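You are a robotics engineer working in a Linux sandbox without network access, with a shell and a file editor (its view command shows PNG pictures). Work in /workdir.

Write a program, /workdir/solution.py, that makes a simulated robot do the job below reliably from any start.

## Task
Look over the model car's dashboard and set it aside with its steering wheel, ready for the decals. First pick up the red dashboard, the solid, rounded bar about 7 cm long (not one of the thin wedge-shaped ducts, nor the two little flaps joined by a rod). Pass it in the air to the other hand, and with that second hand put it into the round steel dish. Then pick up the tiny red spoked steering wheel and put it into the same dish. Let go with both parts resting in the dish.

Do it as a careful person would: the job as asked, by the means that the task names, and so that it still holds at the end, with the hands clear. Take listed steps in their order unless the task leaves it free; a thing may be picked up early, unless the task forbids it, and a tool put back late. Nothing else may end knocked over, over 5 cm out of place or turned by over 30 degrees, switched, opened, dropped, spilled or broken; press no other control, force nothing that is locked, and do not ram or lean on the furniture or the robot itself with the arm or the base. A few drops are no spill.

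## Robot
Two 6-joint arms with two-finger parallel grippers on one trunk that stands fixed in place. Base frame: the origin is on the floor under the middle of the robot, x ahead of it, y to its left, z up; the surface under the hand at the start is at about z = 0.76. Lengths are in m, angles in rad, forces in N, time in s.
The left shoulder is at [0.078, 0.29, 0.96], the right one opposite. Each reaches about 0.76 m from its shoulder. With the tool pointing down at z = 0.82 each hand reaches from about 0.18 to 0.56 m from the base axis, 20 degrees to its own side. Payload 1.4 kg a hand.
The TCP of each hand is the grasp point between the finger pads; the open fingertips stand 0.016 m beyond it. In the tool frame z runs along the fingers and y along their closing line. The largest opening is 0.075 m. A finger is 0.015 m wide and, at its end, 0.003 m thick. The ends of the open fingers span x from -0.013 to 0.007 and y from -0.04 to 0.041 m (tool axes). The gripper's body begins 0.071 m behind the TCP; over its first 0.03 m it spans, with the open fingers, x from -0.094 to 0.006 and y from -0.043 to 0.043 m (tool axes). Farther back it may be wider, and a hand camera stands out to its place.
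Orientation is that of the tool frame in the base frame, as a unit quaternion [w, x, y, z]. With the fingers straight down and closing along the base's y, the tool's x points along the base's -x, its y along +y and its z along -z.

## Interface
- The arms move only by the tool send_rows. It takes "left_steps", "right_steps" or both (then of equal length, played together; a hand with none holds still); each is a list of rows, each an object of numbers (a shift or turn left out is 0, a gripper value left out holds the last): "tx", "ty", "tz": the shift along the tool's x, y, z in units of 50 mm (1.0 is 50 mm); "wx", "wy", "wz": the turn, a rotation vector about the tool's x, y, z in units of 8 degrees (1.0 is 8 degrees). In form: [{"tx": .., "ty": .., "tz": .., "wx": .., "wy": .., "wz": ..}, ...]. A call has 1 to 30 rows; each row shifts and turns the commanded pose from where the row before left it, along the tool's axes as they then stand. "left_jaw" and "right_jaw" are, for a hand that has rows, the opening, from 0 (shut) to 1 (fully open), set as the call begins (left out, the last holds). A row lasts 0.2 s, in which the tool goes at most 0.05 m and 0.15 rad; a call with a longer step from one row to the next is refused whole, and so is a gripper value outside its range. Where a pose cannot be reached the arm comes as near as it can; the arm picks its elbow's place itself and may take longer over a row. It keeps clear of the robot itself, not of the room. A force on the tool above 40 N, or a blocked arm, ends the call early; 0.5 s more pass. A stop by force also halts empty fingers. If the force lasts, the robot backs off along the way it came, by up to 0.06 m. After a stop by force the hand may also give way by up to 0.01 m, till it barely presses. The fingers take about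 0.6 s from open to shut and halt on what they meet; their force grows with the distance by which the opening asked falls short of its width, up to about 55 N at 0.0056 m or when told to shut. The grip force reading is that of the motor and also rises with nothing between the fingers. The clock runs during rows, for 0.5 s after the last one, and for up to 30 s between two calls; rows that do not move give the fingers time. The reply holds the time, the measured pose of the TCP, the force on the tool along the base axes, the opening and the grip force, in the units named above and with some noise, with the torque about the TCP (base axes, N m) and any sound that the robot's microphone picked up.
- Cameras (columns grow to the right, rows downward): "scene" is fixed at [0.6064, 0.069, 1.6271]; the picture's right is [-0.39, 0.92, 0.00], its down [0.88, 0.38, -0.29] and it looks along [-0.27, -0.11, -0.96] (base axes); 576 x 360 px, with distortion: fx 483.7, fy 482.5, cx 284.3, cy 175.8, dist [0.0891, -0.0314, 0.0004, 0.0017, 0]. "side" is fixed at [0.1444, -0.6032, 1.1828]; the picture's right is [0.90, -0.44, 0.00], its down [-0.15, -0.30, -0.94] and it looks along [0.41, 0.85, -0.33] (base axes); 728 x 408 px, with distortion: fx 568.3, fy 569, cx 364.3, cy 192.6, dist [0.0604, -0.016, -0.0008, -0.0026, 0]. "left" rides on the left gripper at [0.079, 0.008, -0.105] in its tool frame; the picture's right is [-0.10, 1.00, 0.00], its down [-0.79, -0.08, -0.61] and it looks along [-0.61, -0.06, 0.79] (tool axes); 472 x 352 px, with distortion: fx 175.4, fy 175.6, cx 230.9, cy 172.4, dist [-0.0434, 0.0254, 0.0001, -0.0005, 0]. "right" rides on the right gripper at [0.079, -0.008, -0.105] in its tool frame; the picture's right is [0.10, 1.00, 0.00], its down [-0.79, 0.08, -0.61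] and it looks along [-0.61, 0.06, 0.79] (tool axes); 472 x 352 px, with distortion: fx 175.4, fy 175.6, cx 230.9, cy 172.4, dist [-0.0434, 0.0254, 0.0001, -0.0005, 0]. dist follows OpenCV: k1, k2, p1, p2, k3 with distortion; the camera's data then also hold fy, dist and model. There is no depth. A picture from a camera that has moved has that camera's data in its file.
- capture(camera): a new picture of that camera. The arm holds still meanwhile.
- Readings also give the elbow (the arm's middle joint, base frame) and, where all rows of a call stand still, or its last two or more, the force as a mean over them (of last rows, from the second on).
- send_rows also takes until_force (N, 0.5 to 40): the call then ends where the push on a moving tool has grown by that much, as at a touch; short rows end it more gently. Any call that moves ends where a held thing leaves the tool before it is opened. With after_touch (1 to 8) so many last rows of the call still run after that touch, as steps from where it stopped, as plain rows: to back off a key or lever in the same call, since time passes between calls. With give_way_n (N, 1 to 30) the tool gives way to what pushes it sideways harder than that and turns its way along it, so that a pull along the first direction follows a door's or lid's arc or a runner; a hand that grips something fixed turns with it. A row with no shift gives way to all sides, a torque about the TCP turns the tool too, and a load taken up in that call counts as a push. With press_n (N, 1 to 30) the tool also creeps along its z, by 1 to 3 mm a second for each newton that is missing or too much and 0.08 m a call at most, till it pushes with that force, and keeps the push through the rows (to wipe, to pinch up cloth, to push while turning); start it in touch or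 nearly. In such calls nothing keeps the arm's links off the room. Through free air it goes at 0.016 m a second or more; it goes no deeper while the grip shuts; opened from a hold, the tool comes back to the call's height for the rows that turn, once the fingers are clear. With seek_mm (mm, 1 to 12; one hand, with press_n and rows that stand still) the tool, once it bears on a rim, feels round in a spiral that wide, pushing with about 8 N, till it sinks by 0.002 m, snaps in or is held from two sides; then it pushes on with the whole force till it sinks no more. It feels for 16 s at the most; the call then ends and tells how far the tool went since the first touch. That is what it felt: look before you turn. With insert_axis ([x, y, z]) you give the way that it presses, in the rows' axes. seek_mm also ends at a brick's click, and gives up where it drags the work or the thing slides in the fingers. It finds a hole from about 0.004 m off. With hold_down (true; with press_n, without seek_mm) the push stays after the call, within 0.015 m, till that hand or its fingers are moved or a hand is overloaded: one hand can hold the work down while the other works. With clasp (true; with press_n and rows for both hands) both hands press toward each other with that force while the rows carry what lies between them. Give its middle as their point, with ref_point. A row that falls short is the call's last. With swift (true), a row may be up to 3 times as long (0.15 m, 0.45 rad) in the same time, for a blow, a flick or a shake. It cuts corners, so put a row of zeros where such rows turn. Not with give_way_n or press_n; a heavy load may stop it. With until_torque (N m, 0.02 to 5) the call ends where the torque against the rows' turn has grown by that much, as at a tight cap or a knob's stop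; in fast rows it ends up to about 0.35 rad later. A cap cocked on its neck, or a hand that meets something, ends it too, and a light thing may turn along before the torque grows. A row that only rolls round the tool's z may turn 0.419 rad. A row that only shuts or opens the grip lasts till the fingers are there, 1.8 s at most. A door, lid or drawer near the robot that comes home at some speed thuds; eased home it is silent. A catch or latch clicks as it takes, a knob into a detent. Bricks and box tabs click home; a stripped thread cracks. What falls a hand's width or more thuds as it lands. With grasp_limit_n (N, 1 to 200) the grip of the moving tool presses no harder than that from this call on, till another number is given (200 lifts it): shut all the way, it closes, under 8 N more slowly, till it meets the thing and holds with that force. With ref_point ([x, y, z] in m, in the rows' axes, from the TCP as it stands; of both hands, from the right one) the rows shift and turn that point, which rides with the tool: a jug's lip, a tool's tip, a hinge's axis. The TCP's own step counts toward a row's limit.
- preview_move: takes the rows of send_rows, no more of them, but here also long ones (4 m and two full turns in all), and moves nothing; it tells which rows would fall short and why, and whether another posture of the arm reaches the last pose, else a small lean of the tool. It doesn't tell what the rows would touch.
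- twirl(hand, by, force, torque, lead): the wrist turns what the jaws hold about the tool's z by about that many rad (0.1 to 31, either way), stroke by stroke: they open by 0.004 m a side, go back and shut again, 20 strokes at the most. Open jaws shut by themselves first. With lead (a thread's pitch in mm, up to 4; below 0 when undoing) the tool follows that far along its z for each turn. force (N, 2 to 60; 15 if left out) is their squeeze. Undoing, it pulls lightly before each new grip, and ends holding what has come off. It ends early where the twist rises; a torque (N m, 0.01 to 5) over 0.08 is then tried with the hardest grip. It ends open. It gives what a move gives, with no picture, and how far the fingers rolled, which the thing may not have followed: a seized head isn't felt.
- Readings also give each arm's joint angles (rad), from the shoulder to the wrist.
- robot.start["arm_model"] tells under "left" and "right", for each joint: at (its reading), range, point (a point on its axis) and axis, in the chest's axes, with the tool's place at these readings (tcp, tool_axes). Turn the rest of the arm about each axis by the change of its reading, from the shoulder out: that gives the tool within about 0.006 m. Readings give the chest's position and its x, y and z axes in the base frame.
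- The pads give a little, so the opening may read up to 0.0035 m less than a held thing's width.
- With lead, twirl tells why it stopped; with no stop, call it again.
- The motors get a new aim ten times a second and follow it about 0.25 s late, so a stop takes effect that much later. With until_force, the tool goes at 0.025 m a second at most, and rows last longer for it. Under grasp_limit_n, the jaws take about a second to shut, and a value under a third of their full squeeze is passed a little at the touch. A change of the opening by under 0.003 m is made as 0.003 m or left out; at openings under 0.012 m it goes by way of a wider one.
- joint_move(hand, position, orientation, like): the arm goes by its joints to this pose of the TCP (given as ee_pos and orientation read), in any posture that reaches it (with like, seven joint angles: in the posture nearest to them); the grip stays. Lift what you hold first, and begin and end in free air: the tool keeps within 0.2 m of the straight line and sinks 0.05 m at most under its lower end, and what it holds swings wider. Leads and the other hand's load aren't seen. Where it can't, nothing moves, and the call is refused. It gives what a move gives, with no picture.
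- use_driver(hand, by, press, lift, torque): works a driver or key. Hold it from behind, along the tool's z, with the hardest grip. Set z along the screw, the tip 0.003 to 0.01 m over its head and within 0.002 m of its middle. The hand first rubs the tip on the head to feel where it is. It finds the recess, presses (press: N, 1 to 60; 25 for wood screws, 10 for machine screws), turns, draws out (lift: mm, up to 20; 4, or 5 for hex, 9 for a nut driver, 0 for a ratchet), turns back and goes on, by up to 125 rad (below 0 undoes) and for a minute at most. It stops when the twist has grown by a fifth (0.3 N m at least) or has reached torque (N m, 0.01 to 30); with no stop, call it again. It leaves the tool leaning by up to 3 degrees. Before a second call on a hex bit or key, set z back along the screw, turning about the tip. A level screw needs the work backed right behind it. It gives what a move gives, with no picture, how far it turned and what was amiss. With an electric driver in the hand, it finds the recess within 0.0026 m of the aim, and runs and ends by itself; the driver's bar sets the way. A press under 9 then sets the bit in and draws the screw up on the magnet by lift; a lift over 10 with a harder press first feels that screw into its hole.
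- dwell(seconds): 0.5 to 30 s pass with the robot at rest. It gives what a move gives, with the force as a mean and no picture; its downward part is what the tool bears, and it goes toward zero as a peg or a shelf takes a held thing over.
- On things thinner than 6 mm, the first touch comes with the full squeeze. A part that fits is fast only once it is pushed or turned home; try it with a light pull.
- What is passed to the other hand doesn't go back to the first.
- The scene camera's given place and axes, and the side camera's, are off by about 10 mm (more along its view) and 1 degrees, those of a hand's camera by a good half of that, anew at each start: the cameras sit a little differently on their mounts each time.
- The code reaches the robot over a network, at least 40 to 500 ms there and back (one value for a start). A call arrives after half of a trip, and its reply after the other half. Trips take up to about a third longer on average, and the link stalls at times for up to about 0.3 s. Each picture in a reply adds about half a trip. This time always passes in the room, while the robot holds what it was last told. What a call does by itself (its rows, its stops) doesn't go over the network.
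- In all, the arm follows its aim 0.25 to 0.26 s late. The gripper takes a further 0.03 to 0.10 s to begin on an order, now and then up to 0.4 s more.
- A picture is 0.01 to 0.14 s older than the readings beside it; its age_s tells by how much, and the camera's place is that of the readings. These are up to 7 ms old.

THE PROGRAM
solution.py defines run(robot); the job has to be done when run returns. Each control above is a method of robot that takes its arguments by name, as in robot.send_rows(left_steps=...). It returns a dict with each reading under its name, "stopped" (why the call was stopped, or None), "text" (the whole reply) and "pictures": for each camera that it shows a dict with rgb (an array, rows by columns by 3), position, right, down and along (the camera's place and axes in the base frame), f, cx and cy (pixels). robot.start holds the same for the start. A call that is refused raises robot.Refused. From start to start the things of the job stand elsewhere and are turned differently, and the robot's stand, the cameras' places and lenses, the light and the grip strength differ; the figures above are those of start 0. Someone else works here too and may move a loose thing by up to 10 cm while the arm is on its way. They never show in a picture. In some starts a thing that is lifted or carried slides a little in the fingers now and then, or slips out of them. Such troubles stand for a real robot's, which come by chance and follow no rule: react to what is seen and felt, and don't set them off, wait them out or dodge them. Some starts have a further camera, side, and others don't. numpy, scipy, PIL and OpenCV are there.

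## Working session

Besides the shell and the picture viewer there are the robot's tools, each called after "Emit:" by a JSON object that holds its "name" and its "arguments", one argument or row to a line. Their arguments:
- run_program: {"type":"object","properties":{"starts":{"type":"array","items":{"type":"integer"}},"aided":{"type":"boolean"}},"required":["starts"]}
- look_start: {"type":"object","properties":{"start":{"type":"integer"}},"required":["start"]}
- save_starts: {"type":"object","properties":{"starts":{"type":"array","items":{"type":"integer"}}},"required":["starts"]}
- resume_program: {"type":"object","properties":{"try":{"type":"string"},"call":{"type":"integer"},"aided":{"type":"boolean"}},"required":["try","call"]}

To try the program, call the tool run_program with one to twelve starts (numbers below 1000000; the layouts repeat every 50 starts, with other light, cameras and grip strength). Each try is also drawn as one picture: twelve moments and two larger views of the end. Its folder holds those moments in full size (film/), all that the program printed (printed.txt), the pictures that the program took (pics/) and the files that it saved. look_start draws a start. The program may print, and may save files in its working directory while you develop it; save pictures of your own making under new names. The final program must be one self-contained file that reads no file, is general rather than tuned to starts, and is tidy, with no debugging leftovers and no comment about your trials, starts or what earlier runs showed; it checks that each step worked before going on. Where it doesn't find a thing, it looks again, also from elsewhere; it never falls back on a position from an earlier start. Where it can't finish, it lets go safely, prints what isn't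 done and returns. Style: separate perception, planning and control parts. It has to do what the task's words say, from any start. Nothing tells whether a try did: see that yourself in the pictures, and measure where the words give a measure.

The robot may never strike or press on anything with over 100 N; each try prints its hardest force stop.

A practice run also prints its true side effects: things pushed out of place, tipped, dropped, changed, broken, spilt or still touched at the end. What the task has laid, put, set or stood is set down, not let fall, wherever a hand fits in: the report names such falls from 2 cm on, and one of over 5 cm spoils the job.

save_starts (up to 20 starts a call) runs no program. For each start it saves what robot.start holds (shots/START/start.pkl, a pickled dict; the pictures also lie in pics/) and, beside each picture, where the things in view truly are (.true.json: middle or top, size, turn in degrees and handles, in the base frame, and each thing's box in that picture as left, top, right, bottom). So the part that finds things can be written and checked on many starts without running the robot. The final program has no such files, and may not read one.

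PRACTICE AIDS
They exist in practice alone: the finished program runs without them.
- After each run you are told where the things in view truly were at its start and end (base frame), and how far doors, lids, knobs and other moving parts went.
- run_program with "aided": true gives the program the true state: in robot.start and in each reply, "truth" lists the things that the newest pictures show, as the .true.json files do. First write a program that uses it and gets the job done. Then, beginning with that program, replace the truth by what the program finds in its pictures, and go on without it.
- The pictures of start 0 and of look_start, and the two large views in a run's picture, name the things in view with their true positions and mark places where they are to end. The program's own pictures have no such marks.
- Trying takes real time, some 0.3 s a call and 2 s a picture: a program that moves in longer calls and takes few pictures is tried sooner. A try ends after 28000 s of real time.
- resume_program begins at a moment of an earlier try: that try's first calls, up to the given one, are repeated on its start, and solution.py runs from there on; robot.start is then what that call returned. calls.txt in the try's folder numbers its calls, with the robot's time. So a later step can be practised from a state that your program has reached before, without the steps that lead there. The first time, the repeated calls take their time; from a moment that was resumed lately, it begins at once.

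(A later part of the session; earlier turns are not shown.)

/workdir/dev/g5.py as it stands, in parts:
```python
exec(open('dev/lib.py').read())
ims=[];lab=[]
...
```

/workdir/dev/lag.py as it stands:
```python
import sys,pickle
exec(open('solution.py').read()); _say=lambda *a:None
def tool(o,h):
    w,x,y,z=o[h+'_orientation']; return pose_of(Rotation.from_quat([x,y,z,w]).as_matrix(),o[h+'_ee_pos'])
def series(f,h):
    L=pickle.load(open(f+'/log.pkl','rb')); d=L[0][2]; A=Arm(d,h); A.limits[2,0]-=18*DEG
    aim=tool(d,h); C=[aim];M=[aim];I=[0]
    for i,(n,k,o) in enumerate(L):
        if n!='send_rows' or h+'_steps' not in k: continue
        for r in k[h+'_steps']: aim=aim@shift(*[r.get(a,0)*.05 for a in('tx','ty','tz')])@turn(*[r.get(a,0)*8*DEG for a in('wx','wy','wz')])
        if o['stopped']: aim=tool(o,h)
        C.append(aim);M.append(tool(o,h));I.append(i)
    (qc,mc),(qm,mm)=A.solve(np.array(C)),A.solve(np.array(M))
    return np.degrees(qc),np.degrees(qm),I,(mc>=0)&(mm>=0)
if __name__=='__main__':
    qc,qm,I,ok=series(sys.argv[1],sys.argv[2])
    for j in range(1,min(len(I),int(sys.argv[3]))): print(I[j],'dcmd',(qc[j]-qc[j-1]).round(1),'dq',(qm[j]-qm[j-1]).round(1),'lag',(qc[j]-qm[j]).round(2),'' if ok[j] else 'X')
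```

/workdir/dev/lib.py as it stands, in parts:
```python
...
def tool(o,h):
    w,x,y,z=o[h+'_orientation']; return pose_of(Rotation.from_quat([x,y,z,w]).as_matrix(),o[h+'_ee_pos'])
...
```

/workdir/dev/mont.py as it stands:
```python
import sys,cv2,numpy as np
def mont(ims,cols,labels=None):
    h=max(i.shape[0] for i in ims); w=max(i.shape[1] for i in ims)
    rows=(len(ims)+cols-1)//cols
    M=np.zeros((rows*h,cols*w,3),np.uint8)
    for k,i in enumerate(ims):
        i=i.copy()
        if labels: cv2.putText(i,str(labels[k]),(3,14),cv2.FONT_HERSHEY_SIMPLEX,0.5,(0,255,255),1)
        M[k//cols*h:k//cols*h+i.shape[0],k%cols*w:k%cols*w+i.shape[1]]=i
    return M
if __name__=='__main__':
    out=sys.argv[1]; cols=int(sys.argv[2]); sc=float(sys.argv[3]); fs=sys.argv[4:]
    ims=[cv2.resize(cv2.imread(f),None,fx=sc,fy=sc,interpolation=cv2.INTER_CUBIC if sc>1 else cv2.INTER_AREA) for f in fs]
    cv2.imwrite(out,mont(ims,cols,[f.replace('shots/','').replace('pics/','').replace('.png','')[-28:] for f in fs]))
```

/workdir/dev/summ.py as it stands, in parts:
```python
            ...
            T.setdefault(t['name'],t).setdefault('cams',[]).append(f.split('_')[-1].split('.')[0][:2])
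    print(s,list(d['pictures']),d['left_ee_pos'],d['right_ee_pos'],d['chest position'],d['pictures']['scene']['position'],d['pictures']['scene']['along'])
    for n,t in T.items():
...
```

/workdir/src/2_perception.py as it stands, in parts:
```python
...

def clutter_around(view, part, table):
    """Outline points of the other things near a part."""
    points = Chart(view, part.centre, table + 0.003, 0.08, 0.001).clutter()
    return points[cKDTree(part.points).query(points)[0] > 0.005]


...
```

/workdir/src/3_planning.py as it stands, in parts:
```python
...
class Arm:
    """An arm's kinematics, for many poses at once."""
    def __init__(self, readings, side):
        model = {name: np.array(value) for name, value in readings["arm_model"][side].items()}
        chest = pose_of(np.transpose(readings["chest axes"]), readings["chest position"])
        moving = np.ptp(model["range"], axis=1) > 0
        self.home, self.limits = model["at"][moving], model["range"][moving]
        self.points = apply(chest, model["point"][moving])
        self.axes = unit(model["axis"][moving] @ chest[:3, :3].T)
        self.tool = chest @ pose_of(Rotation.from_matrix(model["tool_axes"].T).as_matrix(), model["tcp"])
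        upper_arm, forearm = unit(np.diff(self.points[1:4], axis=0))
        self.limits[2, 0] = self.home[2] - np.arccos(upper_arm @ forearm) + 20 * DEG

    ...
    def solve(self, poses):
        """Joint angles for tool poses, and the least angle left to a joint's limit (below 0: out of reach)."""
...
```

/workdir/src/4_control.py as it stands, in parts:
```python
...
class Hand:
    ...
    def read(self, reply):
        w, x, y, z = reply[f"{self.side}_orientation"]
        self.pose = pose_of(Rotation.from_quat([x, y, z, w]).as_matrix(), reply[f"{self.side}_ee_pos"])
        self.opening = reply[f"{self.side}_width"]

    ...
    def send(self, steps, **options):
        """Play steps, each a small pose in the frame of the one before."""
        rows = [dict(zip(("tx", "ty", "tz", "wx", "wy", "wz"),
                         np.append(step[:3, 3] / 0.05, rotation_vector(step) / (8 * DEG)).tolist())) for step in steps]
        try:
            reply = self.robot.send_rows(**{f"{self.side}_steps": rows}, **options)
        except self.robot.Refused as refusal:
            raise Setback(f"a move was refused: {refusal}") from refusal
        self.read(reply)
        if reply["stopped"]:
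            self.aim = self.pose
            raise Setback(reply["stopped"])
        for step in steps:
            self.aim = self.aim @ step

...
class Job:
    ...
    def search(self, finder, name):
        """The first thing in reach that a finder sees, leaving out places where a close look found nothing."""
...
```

Emit:
{"name": "run_program", "arguments": {
  "starts": [0,1,2,3],
  "aided": true
}}

```text
start 0: the program ran to its end; ended at 336 s after 175 calls; force stops 0; side effects: none; picture: runs/008_start0/film.png
truly, at the start (base frame, m): red dashboard middle [0.486, 0.079, 0.765], turned 161.0 degrees; steel parts dish middle [0.586, -0.059, 0.768], turned 66.0 degrees; red steering wheel middle [0.491, -0.034, 0.762], turned -2.0 degrees; tweezers leaf middle [0.551, -0.25, 0.763], turned to -0.0 degrees (shut 0.0, open 4.0); steel tweezers middle [0.556, -0.25, 0.764], turned -90.0 degrees; red cabin tub middle [0.606, 0.102, 0.771], turned -70.0 degrees
truly, at the end (base frame, m): red dashboard middle [0.594, -0.062, 0.771], turned 121.0 degrees; steel parts dish middle [0.589, -0.063, 0.768], turned 69.0 degrees; red steering wheel middle [0.579, -0.07, 0.766], turned -117.0 degrees; tweezers leaf middle [0.551, -0.25, 0.763], turned to -0.0 degrees (shut 0.0, open 4.0); steel tweezers middle [0.556, -0.25, 0.764], turned -90.0 degrees; open kit box middle [0.485, -0.715, 0.784], turned 180.0 degrees; red body shell middle [0.445, -0.761, 0.782], turned -92.0 degrees
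truly, parts that move: tweezers leaf turns from 0 (shut) to 4 (open) degrees: -0 at the start, -0 to -0 on the way, -0 at the end
Both parts lie in the dish.

start 1: the program ran to its end; ended at 415 s after 207 calls; force stops 0; side effects: none; picture: runs/008_start1/film.png
truly, at the start (base frame, m): red dashboard middle [0.505, 0.044, 0.765], turned -57.0 degrees; steel parts dish middle [0.593, -0.028, 0.768], turned 94.0 degrees; red steering wheel middle [0.536, -0.117, 0.762], turned -136.0 degrees; red cabin tub middle [0.606, 0.102, 0.771], turned -70.0 degrees; tweezers leaf middle [0.551, -0.25, 0.763], turned to -0.0 degrees (shut 0.0, open 4.0); steel tweezers middle [0.556, -0.25, 0.764], turned -90.0 degrees
truly, at the end (base frame, m): red dashboard middle [0.588, -0.032, 0.771], turned -48.0 degrees; steel parts dish middle [0.588, -0.031, 0.768], turned 99.0 degrees; red steering wheel middle [0.576, -0.039, 0.766], turned 145.0 degrees; grey sanding stick middle [0.565, 0.45, 0.762], turned -86.0 degrees; tweezers leaf middle [0.551, -0.25, 0.763], turned to -0.0 degrees (shut 0.0, open 4.0); steel tweezers middle [0.556, -0.25, 0.764], turned -90.0 degrees; open kit box middle [0.485, -0.715, 0.784], turned 180.0 degrees; red body shell middle [0.445, -0.761, 0.782], turned -92.0 degrees; clear window piece middle [0.538, -0.689, 0.767], turned -170.0 degrees; rear silver model wheel middle [0.513, -0.737, 0.767], turned -90.0 degrees; rear model tyre middle [0.513, -0.737, 0.767], turned -90.0 degrees
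truly, parts that move: tweezers leaf turns from 0 (shut) to 4 (open) degrees: -0 at the start, -0 to -0 on the way, -0 at the end
Setback: the part is out of reach.
Both parts lie in the dish.

start 2: the program ran to its end; ended at 954 s after 509 calls; force stops 0; side effects: none; picture: runs/008_start2/film.png
truly, at the start (base frame, m): red dashboard middle [0.552, -0.003, 0.765], turned -57.0 degrees; steel parts dish middle [0.625, -0.131, 0.768], turned -137.0 degrees; red steering wheel middle [0.573, -0.226, 0.762], turned -145.0 degrees; tweezers leaf middle [0.601, -0.3, 0.763], turned to -0.0 degrees (shut 0.0, open 4.0); steel tweezers middle [0.606, -0.3, 0.764], turned -90.0 degrees; red cabin tub middle [0.656, 0.052, 0.771], turned -70.0 degrees
truly, at the end (base frame, m): red dashboard middle [0.628, -0.133, 0.771], turned -101.0 degrees; steel parts dish middle [0.627, -0.132, 0.768], turned -137.0 degrees; red steering wheel middle [0.435, -0.235, 0.762], turned -7.0 degrees; grey sanding stick middle [0.615, 0.4, 0.762], turned -86.0 degrees; tweezers leaf middle [0.601, -0.3, 0.763], turned to -0.0 degrees (shut 0.0, open 4.0); steel tweezers middle [0.606, -0.3, 0.764], turned -90.0 degrees
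truly, parts that move: tweezers leaf turns from 0 (shut) to 4 (open) degrees: -0 at the start, -0 to -0 on the way, -0 at the end
Setback: the second hand could not be set around the dashboard.
Setback: the part is not where it was seen.
Setback: the fingers could not be set around the part.
Setback: the dish is not where it was seen.
Setback: the dish is not where it was seen.
Setback: the dish is out of reach.
Setback: the dish is out of reach.
Setback: the dish is out of reach.
Setback: the dish is out of reach.
Setback: the dish is out of reach.
Setback: stopped in row 5 (right hand): the held thing left the tool; the commanded pose is now the measured one.
Not done: putting the steering wheel into the dish.

start 3: the program ran to its end; ended at 871 s after 386 calls; force stops 0; side effects: none; picture: runs/008_start3/film.png
truly, at the start (base frame, m): red dashboard middle [0.429, 0.166, 0.765], turned -149.0 degrees; steel parts dish middle [0.579, -0.03, 0.768], turned 105.0 degrees; red steering wheel middle [0.505, -0.228, 0.762], turned -55.0 degrees; tweezers leaf middle [0.551, -0.25, 0.763], turned to -0.0 degrees (shut 0.0, open 4.0); steel tweezers middle [0.556, -0.25, 0.764], turned -90.0 degrees; red cabin tub middle [0.606, 0.102, 0.771], turned -70.0 degrees
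truly, at the end (base frame, m): red dashboard middle [0.578, -0.034, 0.771], turned 146.0 degrees; steel parts dish middle [0.577, -0.033, 0.768], turned 109.0 degrees; red steering wheel middle [0.562, -0.047, 0.766], turned -63.0 degrees; grey sanding stick middle [0.565, 0.45, 0.762], turned -86.0 degrees; tweezers leaf middle [0.551, -0.25, 0.763], turned to -0.0 degrees (shut 0.0, open 4.0); steel tweezers middle [0.556, -0.25, 0.764], turned -90.0 degrees; open kit box middle [0.485, -0.715, 0.784], turned 180.0 degrees; red body shell middle [0.445, -0.761, 0.782], turned -92.0 degrees; clear window piece middle [0.538, -0.689, 0.767], turned -170.0 degrees; rear silver model wheel middle [0.513, -0.737, 0.767], turned -90.0 degrees; rear model tyre middle [0.513, -0.737, 0.767], turned -90.0 degrees
truly, parts that move: tweezers leaf turns from 0 (shut) to 4 (open) degrees: -0 at the start, -0 to -0 on the way, -0 at the end
Setback: the part is out of reach.
Setback: the part is not where it was seen.
Setback: the dashboard was not found.
Setback: the dish is not where it was seen.
Setback: the dish is not where it was seen.
Both parts lie in the dish.
```

```bash
cd /workdir && cat > dev/tr.py <<'EOF'
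import sys,re
# tr.py RUN FROM TO [grep]
L=open(f'runs/{sys.argv[1]}/trace.txt').read().split('\n'); a,b=int(sys.argv[2]),int(sys.argv[3]); n=0; out=[]
for l in L:
    if l[:1].isdigit(): n=int(l.split()[0])
    if not a<=n<=b or 'clutter_around' in l or '>holds' in l and 'stopped' not in l and 'grip' not in l: continue
    l=re.sub(r"\('dashboard', ","D",l); l=re.sub(r"\('arts dish', ","S",l); l=re.sub(r"\('ing wheel', ","W",l)
    l=re.sub(r'(Grasp\(.*?\]\]).*\)\), ([-\d.]+), \[.*',r'\1 cost \2',l); l=re.sub(r' -?\d+ L16 mis[\d.]+ True','',l)
    l=re.sub(r' +',' ',l).replace('[ ','[').replace(', ',' ').replace('. ',' ').replace('.]',']').replace('.0 ',' ')
    l=re.sub(r'^(\d+) [\d.]+ (\S*>)?',r'\1 ',l); l=re.sub(r' g [\d.]+ *$','',l)
    if 'creep' not in l: l=re.sub(r' F \[.*?\]','',l)
    if out and len(l.split())>2 and l[:1].isdigit() and out[-1][:1].isdigit() and l.split()[1:3]==out[-1].split()[1:3] and 'stopped' not in out[-1] and len(sys.argv)<6: out.pop()
    if len(sys.argv)<5 or re.search(sys.argv[4],l): out.append(l[:190])
print('\n'.join(out))
EOF
python dev/tr.py 008_start1 9 40; echo; python dev/tr.py 008_start3 9 75 'find_|plan_|relay|^\d+ (scene|left|right|side)'
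```

```text
9 travel r 28 [[248.2 -419.7 949.6] ypr[-180 -0 -180]] w 24.6
10 scene [D[505 44 765] -57 0) S[593 -28 768] 94 0) W[536 -117 762] -136 0)]
 find_dishes (Dish([0.597 -0.028 0.777]))
11 scene [D[505 44 765] -57 0) S[593 -28 768] 94 0) W[536 -117 762] -136 0)]
 find_dashboards (Part([507.7 42 ] -54 L67 mis0.2 True))
 plan_dashboard_grasp Grasp([[511.1 39.7 777.1] ypr[126 20 180]] cost 2.0000
 plan_release ([[587.1 -17.5 779.6] ypr[-58 5 -155]] 5.0224)
 relay_cost 7.0224
 plan_dashboard_grasp Grasp([[508.8 36.7 781.6] ypr[125 5 164]] cost 6.7096
 plan_release ([[584.8 -39.8 779.6] ypr[57 4 145]] 5.3444)
 relay_cost 12.0540
 plan_dashboard_grasp Grasp([[511.1 39.7 777.1] ypr[126 20 180]] cost 2.0000
13 travel l 8 [[511.6 40.7 837.7] ypr[126 20 180]] w 24.6
14 set_opening l 1 [[510.4 40.4 834.9] ypr[126 20 -180]] w 74.5
15 left [D[505 44 765] -57 0) S[593 -28 768] 94 0) W[536 -117 762] -136 0)]
 find_dashboards (Part([509.9 33.2] -57 L69 mis0.4 True))
 plan_dashboard_grasp Grasp([[513.4 30.9 777.1] ypr[123 20 180]] cost 1.2726
19 travel l 6 [[512.2 31.9 794.5] ypr[123 19 -180]] w 74.5
20 set_opening l 1 [[512.3 31.5 795.4] ypr[123 20 -180]] w 36.5
21 left [D[505 44 765] -57 0) S[593 -28 768] 94 0) W[536 -117 762] -136 0)]
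 find_dashboards (Part([507.8 31.3] -56 L71 mis1 True))
31 creep l 6 [[511.6 28.9 783.1] ypr[123 20 180]] F [-4.3 3.1 0.9] w 36.5
32 left [D[505 44 765] -57 0) S[593 -28 768] 94 0) W[536 -117 762] -136 0)]
 find_dashboards (Part([502.6 37 ] -56 L67 mis0.8 True))
33 travel l 7 [[506 33.9 800.2] ypr[123 20 -180]] w 36.5
34 set_opening l 1 [[505.9 33.9 800.2] ypr[123 20 -180]] w 36.5
35 left [D[505 44 765] -57 0) S[593 -28 768] 94 0) W[536 -117 762] -136 0)]
 find_dashboards (Part([505.5 36.8] -56 L68 mis0.5 True))
40 creep l 5 [[508.6 33.9 794.6] ypr[123 21 180]] F [-0.7 0 0.4] w 36.5

10 scene [D[429 166 765] -149 0) S[579 -30 768] 105 0) W[505 -228 762] -55 0)]
 find_dishes (Dish([0.584 -0.034 0.777]))
11 scene [D[429 166 765] -149 0) S[579 -30 768] 105 0) W[505 -228 762] -55 0)]
 find_dashboards (Part([435.5 169.9] -147 L67 mis0.9 True))
 plan_dashboard_grasp Grasp([[436.7 168.2 776 ] ypr[-147 0 -180]] cost 1.0000
 plan_release ([[567.6 -18.6 780.2] ypr[-48 5 -160]] 5.6189)
 relay_cost 6.6189
 plan_dashboard_grasp Grasp([[433.3 164.9 778 ] ypr[-150 35 175]] cost 4.4855
 plan_release ([[568.5 -46.5 779.7] ypr[47 4 150]] 5.4922)
 relay_cost 9.9777
 plan_dashboard_grasp Grasp([[436.7 168.2 776 ] ypr[-147 0 -180]] cost 1.0000
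15 left [D[429 166 765] -149 0) S[579 -30 768] 105 0) W[505 -228 762] -55 0)]
 find_dashboards (Part([435.5 153.2] -147 L67 mis0.1 True))
 plan_dashboard_grasp Grasp([[436.4 151.9 776 ] ypr[-147 0 -180]] cost 0.0359
18 left [D[429 166 765] -149 0) S[579 -30 768] 105 0) W[505 -228 762] -55 0)]
 find_dashboards (Part([434.3 152.1] -147 L67 mis0.2 True))
 plan_dashboard_grasp Grasp([[435.2 150.8 776 ] ypr[-147 0 -180]] cost 0.0262
21 left [D[429 166 765] -149 0) S[579 -30 768] 105 0) W[505 -228 762] -55 0)]
 find_dashboards (Part([430.3 153.4] -147 L67 mis0.1 True))
33 left [D[429 166 765] -149 0) S[579 -30 768] 105 0) W[505 -228 762] -55 0)]
 find_dashboards (Part([428 154.2] -147 L67 mis0.2 True))
 plan_handover ([[414.6 48 829.2] ypr[150 0 -135]] 1.0000)
46 left [D[418 52 820] 151 49) S[579 -30 768] 105 0) W[505 -228 762] -55 0)]
47 right [D[418 52 820] 151 49) S[579 -30 768] 105 0) W[505 -228 762] -55 0)]
50 left [D[417 52 819] 151 49) S[579 -30 768] 105 0) W[505 -228 762] -55 0)]
51 right [D[417 52 819] 151 49) S[579 -30 768] 105 0) W[505 -228 762] -55 0)]
63 left [D[417 51 819] 151 49) S[579 -30 768] 105 0) W[505 -228 762] -55 0)]
64 right [D[417 51 819] 151 49) S[579 -30 768] 105 0) W[505 -228 762] -55 0)]
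 plan_release ([[565.2 -17.7 783 ] ypr[-48 5 -160]] 4.8666)
```

```bash
cd /workdir && cat >> dev/tail.py <<'EOF'
import builtins as _b
def _say(*a): _b.print(*a,file=open('trace.txt','a'))
def print(*a): _b.print(*a); _say('    !!',*a)
EOF
for s in 1 2 3; do echo == $s; python dev/tr.py 008_start$s 0 999 | grep -B3 -E "None|\(\)$" | grep -v fit_fingers | cut -c1-150 | head -64; done
```

```text
== 1
 survey_dish Contents(arr(2972 2) True False)
191 travel r 14 [[249.1 -419.9 949.7] ypr[180 0 -180]] w 74.8
192 scene [D[588 -32 771] -48 6) S[588 -31 768] 99 0) W[576 -39 766] 145 0)]
 find_wheels ()
193 set_opening l 1 [[248.9 421.1 951.7] ypr[-180 0 180]] w 74.5
194 travel l 26 [[399 150.1 888.5] ypr[160 10 180]] w 74.5
195 left [D[588 -32 771] -48 6) S[588 -31 768] 99 0) W[576 -39 766] 145 0)]
 find_wheels ()
196 travel l 25 [[459.9 20.2 890 ] ypr[145 10 -180]] w 74.5
197 left [D[588 -32 771] -48 6) S[588 -31 768] 99 0) W[576 -39 766] 145 0)]
 find_wheels ()
198 travel l 28 [[300.2 50.7 889.3] ypr[135 10 180]] w 74.5
199 left [D[588 -32 771] -48 6) S[588 -31 768] 99 0) W[576 -39 766] 145 0)]
 find_wheels ()
200 travel l 25 [[419.4 319.9 889.2] ypr[-175 10 180]] w 74.5
201 left [D[588 -32 771] -48 6) S[588 -31 768] 99 0) W[576 -39 766] 145 0)]
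 find_wheels (Part([726 29]))
 plan_wheel_grasp None
203 travel l 10 [[562.6 -13 843.7] ypr[-117 -13 -154]] w 74.5
204 set_opening l 1 [[562.5 -13 843.7] ypr[-117 -13 -154]] w 74.5
205 left [D[588 -32 771] -48 6) S[588 -31 768] 99 0) W[576 -39 766] 145 0)]
 find_dishes ()
== 2
119 release l 11 [[396.8 241.1 833.4] ypr[-179 -0 -180]] w 34.7
120 travel l 25 [[247.3 421.6 948 ] ypr[-180 -1 180]] w 34.7
121 scene [D[392 236 765] -1 0) S[625 -131 768] -137 0) W[573 -226 762] -145 0)]
 find_dashboards ()
--
216 travel r 9 [[568 -217.5 796.8] ypr[80 -5 180]] w 75
217 set_opening r 1 [[567.8 -217.6 794.8] ypr[80 -5 180]] w 38.9
218 right [D[621 -134 773] -106 27) S[624 -136 768] -136 0) W[573 -226 762] -145 0)]
 find_wheels ()
--
231 travel r 6 [[572 -219.8 795 ] ypr[80 -5 -180]] w 38.9
232 set_opening r 1 [[572 -219.7 795 ] ypr[80 -5 -180]] w 38.9
233 right [D[621 -134 773] -106 27) S[624 -136 768] -136 0) W[573 -226 762] -145 0)]
 find_wheels ()
--
257 travel r 6 [[573.8 -219.9 789.5] ypr[80 -5 -180]] w 38.9
258 set_opening r 1 [[573.8 -219.9 789.5] ypr[80 -5 -180]] w 38.9
259 right [D[621 -134 773] -106 27) S[624 -136 768] -136 0) W[573 -226 762] -145 0)]
 find_wheels ()
261 travel r 6 [[573.4 -220.9 830.3] ypr[80 -5 -180]] w 38.9
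262 set_opening r 1 [[573.6 -220.3 831.1] ypr[80 -5 -180]] w 75
263 right [D[621 -134 773] -106 27) S[624 -136 768] -136 0) W[573 -226 762] -145 0)]
 find_wheels ()
--
274 travel r 9 [[567.8 -217.3 797 ] ypr[80 -5 180]] w 75
275 set_opening r 1 [[567.2 -217.3 795.9] ypr[80 -5 -180]] w 38.9
276 right [D[621 -134 773] -106 27) S[624 -136 768] -136 0) W[573 -226 762] -145 0)]
 find_wheels ()
--
285 travel r 7 [[572.7 -221.8 796.1] ypr[80 -5 -180]] w 38.9
286 set_opening r 1 [[572.7 -221.8 796 ] ypr[80 -5 -180]] w 38.9
287 right [D[621 -134 773] -106 27) S[624 -136 768] -136 0) W[573 -226 762] -145 0)]
 find_wheels ()
--
296 travel r 7 [[572.7 -220.4 796.9] ypr[80 -5 -180]] w 38.9
297 set_opening r 1 [[572.8 -220.4 796.9] ypr[80 -5 -180]] w 38.9
298 right [D[621 -134 773] -106 27) S[624 -136 768] -136 0) W[573 -226 762] -145 0)]
 find_wheels ()
--
322 travel r 6 [[574.7 -220.3 791.3] ypr[80 -5 -180]] w 38.9
323 set_opening r 1 [[574.7 -220.3 791.3] ypr[80 -5 -180]] w 38.9
324 right [D[621 -134 773] -106 27) S[624 -136 768] -136 0) W[573 -226 762] -145 0)]
 find_wheels ()
--
349 travel r 7 [[571.4 -220.7 795.3] ypr[80 -5 -180]] w 39.2
350 set_opening r 1 [[571.4 -220.7 795.3] ypr[80 -5 -180]] w 39.2
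351 right [D[621 -134 773] -106 27) S[624 -136 768] -136 0) W[573 -226 762] -145 0)]
 find_wheels ()
--
399 rise r 6 [[601.4 -134.2 817.5] ypr[167 30 174]] w 16
400 travel r 29 [[706.8 -11.1 810.4] ypr[100 0 130]] w 16
402 right [D[624 -135 772] -103 23) S[625 -135 768] -136 0) W[703 -17 821] -111 50)]
 find_dishes ()
 locate_dish None
--
433 rise r 6 [[601.9 -133.8 818.2] ypr[167 30 174]] w 16
434 travel r 29 [[702 1.3 810.1] ypr[100 0 131]] w 16
436 right [D[626 -135 772] -102 18) S[626 -135 768] -136 0) W[698 -5 820] -111 50)]
 find_dishes ()
 locate_dish None
--
457 rise r 6 [[598.1 -135.4 817.5] ypr[167 30 174]] w 16
459 travel r 6 [[627 -146.8 780.1] ypr[164 29 169]] w 16
461 right [D[626 -135 772] -102 16) S[626 -135 768] -136 0) W[636 -143 785] -61 43)]
== 3
 survey_dish Contents(arr(3499 2) True False)
154 travel r 13 [[251.1 -419.6 949.9] ypr[180 -0 -180]] w 74.7
155 scene [D[578 -34 771] 146 3) S[577 -33 768] 109 0) W[562 -47 766] -63 0)]
 find_wheels ()
156 set_opening l 1 [[225.2 404.8 944.5] ypr[180 -3 -175]] w 75
158 travel l 7 [[401.2 149.2 891 ] ypr[160 11 179]] w 75
159 left [D[578 -34 771] 146 3) S[577 -33 768] 109 0) W[562 -47 766] -63 0)]
 find_wheels ()
160 travel l 26 [[454.1 26.3 894.9] ypr[145 11 179]] w 75
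161 left [D[578 -34 771] 146 3) S[577 -33 768] 109 0) W[562 -47 766] -63 0)]
 find_wheels ()
163 travel l 8 [[296.1 52.7 886.4] ypr[135 10 179]] w 75
164 left [D[578 -34 771] 146 3) S[577 -33 768] 109 0) W[562 -47 766] -63 0)]
 find_wheels ()
166 travel l 8 [[419 316.8 891.2] ypr[-175 10 -178]] w 75
167 left [D[578 -34 771] 146 3) S[577 -33 768] 109 0) W[562 -47 766] -63 0)]
 find_wheels ()
--
 find_wheels (Part([741 -17]) Part([752 23]))
172 travel r 25 [[460.8 -19.9 890.2] ypr[-145 10 180]] w 74.7
173 right [D[578 -34 771] 146 3) S[577 -33 768] 109 0) W[562 -47 766] -63 0)]
 find_wheels ()
--
177 right [D[578 -34 771] 146 3) S[577 -33 768] 109 0) W[562 -47 766] -63 0)]
 find_wheels (Part([754 7]) Part([737 181]))
178 travel r 21 [[251.2 -421.6 950.5] ypr[-180 0 -180]] w 74.7
 plan_wheel_grasp None
--
 survey_dish Contents(arr(3344 2) True False)
184 travel r 20 [[251.8 -420.4 950.1] ypr[-180 0 -180]] w 74.7
185 scene [D[578 -34 771] 146 3) S[577 -33 768] 109 0) W[562 -47 766] -63 0)]
 find_wheels ()
186 set_opening l 1 [[240.9 418.1 942.8] ypr[-180 1 -179]] w 75
188 travel l 7 [[400.7 149.6 891.8] ypr[160 10 179]] w 75
189 left [D[578 -34 771] 146 3) S[577 -33 768] 109 0) W[562 -47 766] -63 0)]
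 find_wheels ()
190 travel l 25 [[453.9 24.9 896.2] ypr[145 11 179]] w 75
191 left [D[578 -34 771] 146 3) S[577 -33 768] 109 0) W[562 -47 766] -63 0)]
 find_wheels ()
193 travel l 8 [[297.1 51.9 889.4] ypr[135 10 179]] w 75
194 left [D[578 -34 771] 146 3) S[577 -33 768] 109 0) W[562 -47 766] -63 0)]
 find_wheels ()
--
 find_wheels (Part([741 -17]) Part([752 24]))
202 travel r 25 [[460.5 -20.7 889.3] ypr[-145 10 -180]] w 74.7
203 right [D[578 -34 771] 146 3) S[577 -33 768] 109 0) W[562 -47 766] -63 0)]
 find_wheels ()
204 travel r 28 [[299.2 -50.1 889.5] ypr[-135 10 180]] w 74.7
205 right [D[578 -34 771] 146 3) S[577 -33 768] 109 0) W[562 -47 766] -63 0)]
 find_wheels ()
--
214 travel r 21 [[168.8 -88.2 871.1] ypr[-179 -1 -180]] w 74.7
215 set_opening r 1 [[168.9 -88.2 871.1] ypr[-179 -1 -180]] w 74.7
216 right [D[578 -34 771] 146 3) S[577 -33 768] 109 0) W[562 -47 766] -63 0)]
 find_wheels ()
--
 survey_dish Contents(arr(1987 2) False False)
232 travel r 13 [[467.5 -181.5 788.2] ypr[-114 -10 166]] w 74.7
233 scene [D[578 -34 771] 146 3) S[577 -33 768] 109 0) W[562 -47 766] -63 0)]
 find_dashboards ()
234 set_opening l 1 [[239.7 418.2 942.6] ypr[-180 1 -179]] w 75
236 travel l 7 [[402.2 149.4 892.8] ypr[160 11 179]] w 75
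237 left [D[578 -34 771] 146 3) S[577 -33 768] 109 0) W[562 -47 766] -63 0)]
 find_dashboards ()
```

```bash
cd /workdir && python dev/tr.py 008_start3 210 232 . all | cut -c1-150; python dev/lag.py runs/008_start3 right 400 | awk '$1>=208 && $1<=233' | sed 's/dcmd.*lag/lag/' ; python dev/lag.py runs/008_start3 left 400 | awk '$1>=66 && $1<=166' | cut -c1-170
```

```text
210 travel r 30 [[168.8 -88.4 871 ] ypr[-179 -1 -180]] w 74.7
211 travel r 19 [[168.8 -88.4 871 ] ypr[-179 -1 -180]] w 74.7
212 travel r 21 [[168.8 -88.4 871 ] ypr[-179 -1 -180]] w 74.7
213 travel r 21 [[168.8 -88.3 871.1] ypr[-179 -1 -180]] w 74.7
214 travel r 21 [[168.8 -88.2 871.1] ypr[-179 -1 -180]] w 74.7
215 set_opening r 1 [[168.9 -88.2 871.1] ypr[-179 -1 -180]] w 74.7
216 right [D[578 -34 771] 146 3) S[577 -33 768] 109 0) W[562 -47 766] -63 0)]
 find_wheels ()
217 travel r 30 [[452.6 -16.3 781.9] ypr[117 -15 -173]] w 74.7
218 travel r 9 [[467.1 -26 782.9] ypr[110 -15 -172]] w 74.7
219 travel r 20 [[474 -13.4 812.4] ypr[153 -17 170]] w 74.7
220 travel r 28 [[471.2 -12.7 814.8] ypr[157 -16 168]] w 74.7
221 travel r 30 [[470.5 -14.7 814.5] ypr[161 -15 167]] w 74.7
222 travel r 7 [[462.8 -4.4 827.1] ypr[159 -18 166]] w 74.7
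223 set_opening r 1 [[462.8 -4.3 827.1] ypr[159 -18 166]] w 74.7
224 right [D[578 -34 771] 146 3) S[577 -33 768] 109 0) W[562 -47 766] -63 0)]
 find_dishes (Dish([0.5668 -0.03 0.7811]))
 locate_dish Dish([0.5665 -0.0309 0.7803])
 survey_dish Contents(arr(1987 2) False False)
225 travel r 30 [[465.6 -4.3 831.4] ypr[160 -17 166]] w 74.7
226 travel r 26 [[467.1 -5.6 832.4] ypr[160 -17 166]] w 74.7
227 travel r 30 [[466.3 -5 831.9] ypr[160 -17 166]] w 74.7
228 travel r 19 [[420.3 -99.4 781.3] ypr[-154 -6 171]] w 73.3
229 travel r 30 [[459.9 -199.4 791.2] ypr[-135 -15 170]] w 74.7
230 travel r 20 [[456.5 -206.6 788.5] ypr[-134 -16 169]] w 74.7
231 travel r 30 [[467.3 -184.2 790.9] ypr[-115 -11 166]] w 74.7
232 travel r 13 [[467.5 -181.5 788.2] ypr[-114 -10 166]] w 74.7
208 lag [-0.37 -0.73  0.41  0.58 -0.31 -0.07] 
210 lag [ 1.94  2.11 -1.99 -0.5   0.29  2.46] 
211 lag [ 18.95  29.7  -31.21   1.43   0.18  19.58] 
212 lag [ 36.71  57.8  -61.18   1.85   0.67  37.91] 
213 lag [ 54.39  85.96 -91.16   2.3    0.96  56.17] 
214 lag [  72.    105.44 -103.37   -6.35    1.21   64.56] X
215 lag [  72.01  105.43 -103.36   -6.35    1.21   64.58] X
217 lag [ 62.59  46.86   2.67 -69.68   1.53  31.41] X
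218 lag [ 63.53  43.84  11.91 -77.18   2.16  26.39] X
219 lag [  55.81   15.94   51.98 -110.85    8.35   65.11] X
220 lag [  46.58   -8.51   78.12 -150.51   13.48   69.25] X
221 lag [  34.99  -25.05   97.51 -172.03    9.56   73.11] X
222 lag [  32.25  -22.42   97.82 -171.04    6.97   69.64] X
223 lag [  32.24  -22.47   97.93 -171.09    6.97   69.63] X
225 lag [  16.53  -76.54  159.24 -174.5    14.76   44.87] X
226 lag [ -21.61 -167.3   159.24 -105.99   27.95   -6.35] X
227 lag [  26.19   21.16  159.24 -157.55  109.96   23.72] X
228 lag [  -9.24   51.92  109.38 -150.53   96.84    8.1 ] X
229 lag [-12.17 -63.58 137.84  -0.04  90.11 116.08] X
230 lag [128.51  -7.21 136.69   0.15 -82.95  12.08] X
231 lag [ -86.8   -77.04  107.08 -176.     86.05  -72.87] X
232 lag [ -98.78  -67.58  106.31 -175.71   86.57  -72.1 ] X
67 dcmd [0. 0. 0. 0. 0. 0.] dq [-0.   0.2  0.  -0.1 -0.4 -0. ] lag [ 0.1   0.49 -0.45  0.31 -0.4  -0.23] 
68 dcmd [ -4.3   1.8 -11.2  13.2   1.   -5.5] dq [ -3.9   1.6 -11.4   4.1   0.3  -5.6] lag [-0.33  0.72 -0.24  9.47  0.27 -0.19] 
69 dcmd [-0.1  0.2 -0.1  4.8  0.5  0.1] dq [-0.1  0.6  1.   1.2  0.5  0.2] lag [-0.36  0.35 -1.35 13.1   0.25 -0.33] X
70 dcmd [-0.  -0.3 -1.5  0.  -0.  -0.1] dq [-0.2 -1.7  2.7  0.1  0.1  0.3] lag [-0.24  1.75 -5.58 13.05  0.18 -0.75] X
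71 dcmd [ 0.1  1.1 -3.8  0.  -0.1 -0.3] dq [ 0.  -0.5 -2.7 -0.5  0.1 -0.5] lag [-0.11  3.38 -6.64 13.56  0.05 -0.58] X
74 dcmd [-37.4 -63.6  67.1  -8.5  39.   -5.4] dq [-38.5 -62.3  68.4  -4.4  36.   -6.9] lag [ 0.96  2.12 -7.86  9.4   2.99  0.91] 
75 dcmd [-6.6 -1.5 -0.5  1.7  4.4 -3.1] dq [-6.8 -1.7  0.1  1.6  3.9 -3.5] lag [ 1.19  2.36 -8.46  9.56  3.45  1.4 ] 
156 dcmd [0. 0. 0. 0. 0. 0.] dq [-0.3 -0.2  0.2  0.1  0.1 -0.1] lag [ 1.52  2.55 -8.63  9.42  3.38  1.5 ] 
157 dcmd [ 51.6  26.5 -21.  -21.8   2.9  31.5] dq [ 53.1  26.3 -23.6 -20.4   6.8  33.5] lag [-0.04  2.73 -5.98  8.   -0.47 -0.49] 
158 dcmd [-0.6  0.7  2.6 -0.3 -2.7 -0.9] dq [-0.2  0.9  1.8 -0.6 -2.2 -0.5] lag [-0.42  2.5  -5.19  8.29 -1.06 -0.88] 
160 dcmd [ 11.6  30.8 -51.9  20.6  -1.   -3.5] dq [ 11.1  27.5 -46.1  18.6  -0.4  -3.6] lag [  0.08   5.79 -10.95  10.27  -1.7   -0.86] 
162 dcmd [ 11.1 -34.7  54.9 -21.6  -0.5   1.2] dq [ 11.8 -29.2  48.8 -19.3   0.3   1.2] lag [-0.6   0.23 -4.84  7.95 -2.47 -0.84] 
163 dcmd [-0.7 -4.1  6.  -1.5 -0.7 -0.4] dq [-0.2 -4.   6.3 -2.  -0.2  0. ] lag [-1.02  0.14 -5.13  8.45 -3.   -1.31] 
165 dcmd [-49.1   4.   -4.9   1.2  -0.4   1. ] dq [-50.    1.5  -3.2   0.7  -4.7   0. ] lag [-0.18  2.6  -6.83  8.98  1.22 -0.33] 
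166 dcmd [ 0.   1.3 -1.8  0.9  2.9 -0.1] dq [-0.3  1.2 -1.8  0.9  2.  -0. ] lag [ 0.13  2.72 -6.89  9.02  2.03 -0.36] 
```

```bash
cd /workdir && grep -h -B6 survey_dish runs/008_start[013]/trace.txt | grep -E "^[0-9]+ (left|right)|survey" | cut -c1-60
```

```text
118 right [('dashboard', [594, -58, 771], 119.0, 80), ('arts
    survey_dish Contents(arr(1720, 2), True, False)
173 right [('dashboard', [594, -62, 771], 121.0, 80), ('arts
    survey_dish Contents(arr(2069, 2), True, True)
123 right [('dashboard', [591, -28, 773], -59.0, 32), ('arts
    survey_dish Contents(arr(2576, 2), True, False)
189 right [('dashboard', [588, -32, 771], -48.0, 6), ('arts 
    survey_dish Contents(arr(2972, 2), True, False)
205 left [('dashboard', [588, -32, 771], -48.0, 6), ('arts d
    survey_dish Contents(arr(3458, 2), True, True)
98 right [('dashboard', [582, -31, 771], 142.0, 4), ('arts d
    survey_dish Contents(arr(3348, 2), True, False)
152 right [('dashboard', [578, -34, 771], 146.0, 3), ('arts 
    survey_dish Contents(arr(3499, 2), True, False)
182 right [('dashboard', [578, -34, 771], 146.0, 3), ('arts 
    survey_dish Contents(arr(3344, 2), True, False)
224 right [('dashboard', [578, -34, 771], 146.0, 3), ('arts 
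    survey_dish Contents(arr(1987, 2), False, False)
383 left [('dashboard', [578, -34, 771], 146.0, 3), ('arts d
    survey_dish Contents(arr(3541, 2), True, True)
```

```bash
cd /workdir && python - <<'EOF'
exec(open('dev/lib.py').read())
L=pickle.load(open('runs/008_start3/log.pkl','rb'))
for i in (68,211): print(i,list(L[i][2].keys())); print(L[i][2]['text'][:700]); print()
for i in (67,68,69,70,71): print(i,np.degrees(L[i][2]['left_joint angles']).round(1), L[i][2]['left_ee_pos'],L[i][2]['text'].split('\n')[0][:250])
print(np.degrees(L[0][2]['arm_model']['left']['range']).round(1).T)
import re,collections
C=collections.Counter()
for f in glob.glob('runs/00[678]*/log.pkl'):
    for n,k,o in pickle.load(open(f,'rb')):
        if n=='send_rows': C[re.sub(r'[\d.]+','#',o['text'].split('time:')[0])[:230]]+=1
for k,v in C.most_common(14): print(v,repr(k))
EOF
```

```text
68 ['stopped', 'text', 'time', 'left_ee_pos', 'left_orientation', 'left_contact_force', 'left_mean force', 'left_wrist_torque', 'left_width', 'left_grip_force', 'left_joint angles', 'left_elbow', 'right_ee_pos', 'right_orientation', 'right_contact_force', 'right_mean force', 'right_wrist_torque', 'right_width', 'right_grip_force', 'right_joint angles', 'right_elbow', "left joints allow a turn about the tool's z of", 'chest position', 'chest axes', 'truth', 'pictures']
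time: 120.8
left_ee_pos: [0.4618, 0.0669, 0.8532]
left_orientation: [-0.023, 0.272, 0.887, -0.373]
left_contact_force: [-11.3, -0.6, -3.3]
left_mean force: [-12.55, -0.59, -3.67]
left_wrist_torque: [-0.35, -1.06, 0.03]
left_width: 0.0291
left_grip_force: 0.0
left_joint angles: [0.297, 1.1, 0.0, 0.813, 1.288, 0.806, -0.321]
left_elbow: [0.3041, 0.2252, 1.08]
right_ee_pos: [0.3892, 0.0595, 0.8299]
right_orientation: [-0.349, 0.878, -0.298, 0.136]
right_contact_force: [-1.4, -0.9, 0.8]
right_mean force: [-1.42, -1.86, 1.23]
right_wrist_torque: [-0.01, -0.01, 0.0]
right_width: 0.0058
right_grip_force: 21.5
right_joint angles: [0.935, 0.518, 0.0, 2.133, -0.278, 1.614, -1.571]
right_elbow: [0.15, 

211 ['stopped', 'text', 'time', 'left_ee_pos', 'left_orientation', 'left_contact_force', 'left_wrist_torque', 'left_width', 'left_grip_force', 'left_joint angles', 'left_elbow', 'right_ee_pos', 'right_orientation', 'right_contact_force', 'right_wrist_torque', 'right_width', 'right_grip_force', 'right_joint angles', 'right_elbow', 'right hand out of reach, approached as far as the arm can', "right joints allow a turn about the tool's z of", 'chest position', 'chest axes', 'truth', 'pictures']
time: 457.9
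left_ee_pos: [0.2399, 0.4185, 0.9428]
left_orientation: [0.006, -0.003, 1.0, -0.01]
left_contact_force: [1.0, 0.2, -0.2]
left_wrist_torque: [0.0, 0.0, 0.06]
left_width: 0.075
left_grip_force: 0.0
left_joint angles: [-0.503, -0.061, 0.0, 2.03, 1.169, 1.548, -0.496]
left_elbow: [0.0639, 0.3021, 1.2241]
right_ee_pos: [0.1688, -0.0884, 0.871]
right_orientation: [-0.006, -0.005, 1.0, -0.001]
right_contact_force: [-1.3, -3.6, 0.0]
right_wrist_torque: [0.03, 0.06, 0.03]
right_width: 0.0747
right_grip_force: 0.1
right_joint angles: [0.941, 0.068, 0.0, 2.206, 0.876, 1.562, 0.93]
right_elbow: [0.0819, -0.2691, 1.2228]
right hand out of reach, approached as far as the arm can: row 1 (row 1:

67 [ 21.   61.3   0.   58.1  69.6  46.  -12.8] [0.4139, 0.048, 0.8272] time: 117.8
68 [ 17.   63.    0.   46.6  73.8  46.2 -18.4] [0.4618, 0.0669, 0.8532] time: 120.8
69 [ 16.9  63.4   0.   48.   74.7  46.7 -18.1] [0.4535, 0.0714, 0.8461] time: 122.4
70 [ 16.8  62.    0.   50.1  75.2  46.8 -18. ] [0.4465, 0.0748, 0.8499] time: 124.1
71 [ 16.8  61.3   0.   47.7  74.4  46.8 -18.2] [0.4597, 0.0711, 0.862] time: 126.5
[[-148.  -88.    0.    2.  -88.    2. -118.]
 [ 173.  118.    0.  175.   88.  178.  118.]]
1642 ''
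```

```bash
cd /workdir && python - <<'EOF'
exec(open('dev/lib.py').read())
L=pickle.load(open('runs/008_start3/log.pkl','rb'))
for i in (68,69,210,211,219): print(i,L[i][2]['text'].split('right_elbow')[1].split('chest pos')[0][28:600]); print()
import re,collections
C=collections.defaultdict(list)
for f in glob.glob('runs/00[5678]*/log.pkl'):
    for i,(n,k,o) in enumerate(pickle.load(open(f,'rb'))):
        if n=='send_rows':
            for key in o:
                if not re.match('(left|right)_|chest|stopped|text|time|truth|pictures|.*joints allow',key): C[key].append(f[5:15]+':'+str(i))
for k,v in C.items(): print(k,len(v),v[:12])
A=Arm(L[0][2],'left')
for i in (66,67,68,69,70,71,74,75):
    o=L[i][2]; print(i,np.degrees(np.delete(o['left_joint angles'],2)).round(1),np.degrees(A.solve(tool(o,'left')[None])[0][0]).round(1),o['left_contact_force'],o['left_wrist_torque'])
EOF
```

```text
68 t joints allow a turn about the tool's z of: [1.745, -2.443]


69 t joints allow a turn about the tool's z of: [1.745, -2.443]


210 right hand out of reach, approached as far as the arm can: row 27 (row 27: the arm would meet the robot's body; short by 0.01 m and 0.0 rad)
right joints allow a turn about the tool's z of: [0.0, 0.0]


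211 right hand out of reach, approached as far as the arm can: row 1 (row 1: the arm would meet the robot's body; short by 0.017 m and 0.0 rad)
right joints allow a turn about the tool's z of: [0.0, 0.0]


219 ght hand out of reach, approached as far as the arm can: row 9 (row 9: the arm can't take that pose from this posture; short by 0.016 m and 0.035 rad)
right joints allow a turn about the tool's z of: [1.047, 0.0]


left hand out of reach, approached as far as the arm can 3 ['007_start1:253', '008_start3:69', '008_start3:70']
right hand out of reach, approached as far as the arm can 91 ['008_start3:210', '008_start3:211', '008_start3:212', '008_start3:213', '008_start3:214', '008_start3:219', '008_start3:220', '008_start3:221', '008_start3:225', '008_start3:226', '008_start3:227', '008_start3:229']
heard 1 ['006_start0:106']
66 [ 21.   61.3  58.   69.7  46.2 -12.8] [ 21.   61.2  58.1  69.7  46.3 -12.8] [-0.1, 0.3, 0.7] [0.01, 0.0, 0.05]
67 [ 21.   61.3  58.1  69.6  46.  -12.8] [ 21.   61.4  58.1  69.6  45.9 -12.8] [4.5, -0.4, 0.0] [0.06, 0.02, -0.03]
68 [ 17.   63.   46.6  73.8  46.2 -18.4] [ 17.   63.   46.7  73.7  46.2 -18.4] [-11.3, -0.6, -3.3] [-0.35, -1.06, 0.03]
69 [ 16.9  63.4  48.   74.7  46.7 -18.1] [ 16.9  63.5  47.8  74.9  46.7 -18.2] [2.2, -3.7, -4.2] [-0.52, -1.48, 0.03]
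70 [ 16.8  62.   50.1  75.2  46.8 -18. ] [ 16.8  61.8  50.5  75.   46.8 -17.9] [1.1, -3.0, -5.1] [-0.4, -1.45, 0.02]
71 [ 16.8  61.3  47.7  74.4  46.8 -18.2] [ 16.8  61.3  47.8  74.4  46.8 -18.4] [-13.0, -1.0, -5.7] [-0.44, -1.5, 0.01]
74 [-21.8  -1.  116.1  70.1  82.8 -25.3] [-21.8  -1.  116.1  70.1  82.8 -25.3] [2.4, 0.7, -0.3] [0.01, 0.01, 0.0]
75 [-28.6  -2.7 116.1  71.6  86.7 -28.8] [-28.6  -2.7 116.2  71.6  86.7 -28.8] [2.4, 1.3, 1.0] [-0.01, -0.05, 0.02]
```

```bash
cd /workdir && cat > dev/j4.py <<'EOF'
exec(open('dev/lib.py').read())
D=[]
for f in sorted(glob.glob('runs/*/log.pkl')):
    for i,(n,k,o) in enumerate(pickle.load(open(f,'rb'))):
        if n=='send_rows' or n=='start':
            for h in('left','right'):
                if n=='start' or h+'_steps' in k: D.append((*np.degrees(np.delete(o[h+'_joint angles'],2)),norm(o[h+'_wrist_torque']),f[5:-8]+':'+str(i)+h[0]))
X=np.array([d[:7] for d in D])
for lo in range(20,170,10):
    m=(X[:,4]>=lo)&(X[:,4]<lo+10)&(X[:,6]<0.45)
    if m.any(): print(lo,m.sum(),X[m,3].min().round(1),X[m,3].max().round(1))
for d in D:
    if d[6]>0.45 and not (d[7].startswith('008_start3') and d[7][-1]=='r'): print(np.round(d[:7],1),d[7])
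EOF
python dev/j4.py | head -50; ls runs/008_start3/film
```

```text
20 1 -36.4 -36.4
30 8 49.7 51.2
40 59 -33.1 83.5
50 14 55.6 71.4
60 43 19.2 86.2
70 146 -87.4 87.8
80 890 -87.0 88.0
90 906 -85.7 87.4
100 155 -34.5 87.5
110 54 -21.1 59.0
120 3 52.1 87.8
130 9 -64.1 48.2
140 9 -87.6 87.4
150 20 -88.1 78.8
[ 17.   63.   46.6  73.8  46.2 -18.4   1.1] 008_start3:68l
[ 16.9  63.4  48.   74.7  46.7 -18.1   1.6] 008_start3:69l
[ 16.8  62.   50.1  75.2  46.8 -18.    1.5] 008_start3:70l
[ 16.8  61.3  47.7  74.4  46.8 -18.2   1.6] 008_start3:71l
00_0s.png
01_33s.png
02_71s.png
03_122s.png
04_185s.png
05_253s.png
06_340s.png
07_451s.png
08_578s.png
09_715s.png
10_824s.png
11_871s.png
```

```bash
cd /workdir && cat >> dev/j4.py <<'EOF'
print('---')
for d in D:
    if d[4]<72 and d[3]>68: print(np.round(d[:7],1),d[7])
EOF
python dev/j4.py | sed -n '/---/,$p' | head -40; python dev/mont.py dev/m.png 1 1.5 runs/008_start3/film/03_122s.png
```

```text
---
[ 20.9  59.6  57.7  71.7  47.3 -10.8   0. ] 006_start4:37l
[ 20.9  60.   57.2  72.   46.  -12.9   0.1] 006_start4:38l
[ 20.9  60.2  56.9  72.1  45.9 -12.9   0. ] 006_start4:61l
[ 20.5  53.4  59.6  71.4  52.4 -25.8   0.1] 007_start1:92l
[ 20.8  61.1  58.2  69.5  47.  -10.8   0.1] 007_start4:34l
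[ 20.8  61.4  57.9  70.1  45.9 -12.9   0.1] 007_start4:35l
[ 20.8  61.4  57.9  70.1  45.9 -12.9   0.1] 007_start4:40l
[ 20.8  61.5  57.9  70.1  45.9 -12.9   0.1] 007_start4:45l
[ 20.8  61.5  57.8  70.1  45.8 -12.9   0.1] 007_start4:58l
[ 20.8  61.6  57.8  70.1  45.8 -12.9   0.1] 007_start4:62l
[ 20.8  61.5  57.8  69.7  45.8 -13.    0. ] 007_start4:67l
[ 16.8  63.1  46.8  82.7  46.1 -18.4   0.1] 007_start4:68l
[ 16.5  58.4  55.3  76.4  44.7 -23.2   0. ] 008_start0:67l
[ 15.9  55.4  60.1  71.8  41.4 -28.8   0. ] 008_start1:98l
[ 20.9  62.7  55.3  70.9  46.1 -12.6   0.1] 008_start2:147l
[ 21.   62.8  55.2  70.9  46.  -12.6   0.1] 008_start2:152l
[ 21.   62.8  55.1  70.9  46.  -12.6   0.1] 008_start2:157l
[ 21.   62.9  55.   70.9  46.  -12.6   0.1] 008_start2:171l
[ 21.1  62.9  55.1  70.7  46.  -12.6   0.1] 008_start2:176l
[ 17.1  64.7  44.2  83.5  46.2 -18.    0. ] 008_start2:177l
[ 20.9  61.2  57.9  69.8  46.3 -12.8   0.1] 008_start3:39l
[ 20.9  61.2  57.9  69.8  46.3 -12.8   0.1] 008_start3:40l
[ 20.9  61.2  58.   69.8  46.2 -12.8   0.1] 008_start3:45l
[ 20.9  61.2  58.   69.8  46.2 -12.8   0.1] 008_start3:49l
[ 21.   61.3  58.   69.8  46.2 -12.8   0.1] 008_start3:62l
[ 21.   61.3  58.1  69.6  46.  -12.8   0.1] 008_start3:67l
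[ 17.   63.   46.6  73.8  46.2 -18.4   1.1] 008_start3:68l
[ 16.9  63.4  48.   74.7  46.7 -18.1   1.6] 008_start3:69l
[ 16.8  62.   50.1  75.2  46.8 -18.    1.5] 008_start3:70l
[ 16.8  61.3  47.7  74.4  46.8 -18.2   1.6] 008_start3:71l
[24.5 79.6 19.1 83.6 70.2 52.9  0.1] 008_start3:219r
[24.8 79.9 17.9 84.3 69.9 48.8  0.1] 008_start3:220r
[24.8 80.  17.7 84.3 69.9 44.8  0.1] 008_start3:221r
[25.5 76.5 22.8 82.9 67.7 48.3  0.1] 008_start3:222r
[25.5 76.5 22.8 82.9 67.7 48.3  0.1] 008_start3:223r
[25.4 78.6 17.4 85.6 67.7 47.6  0.1] 008_start3:225r
[25.3 79.1 16.  86.2 68.  47.2  0.1] 008_start3:226r
[25.4 79.1 16.2 86.1 68.  47.2  0.1] 008_start3:227r
[-12.9  23.9 107.4  87.1  71.7 -56.8   0.1] 008_start3:253r
```

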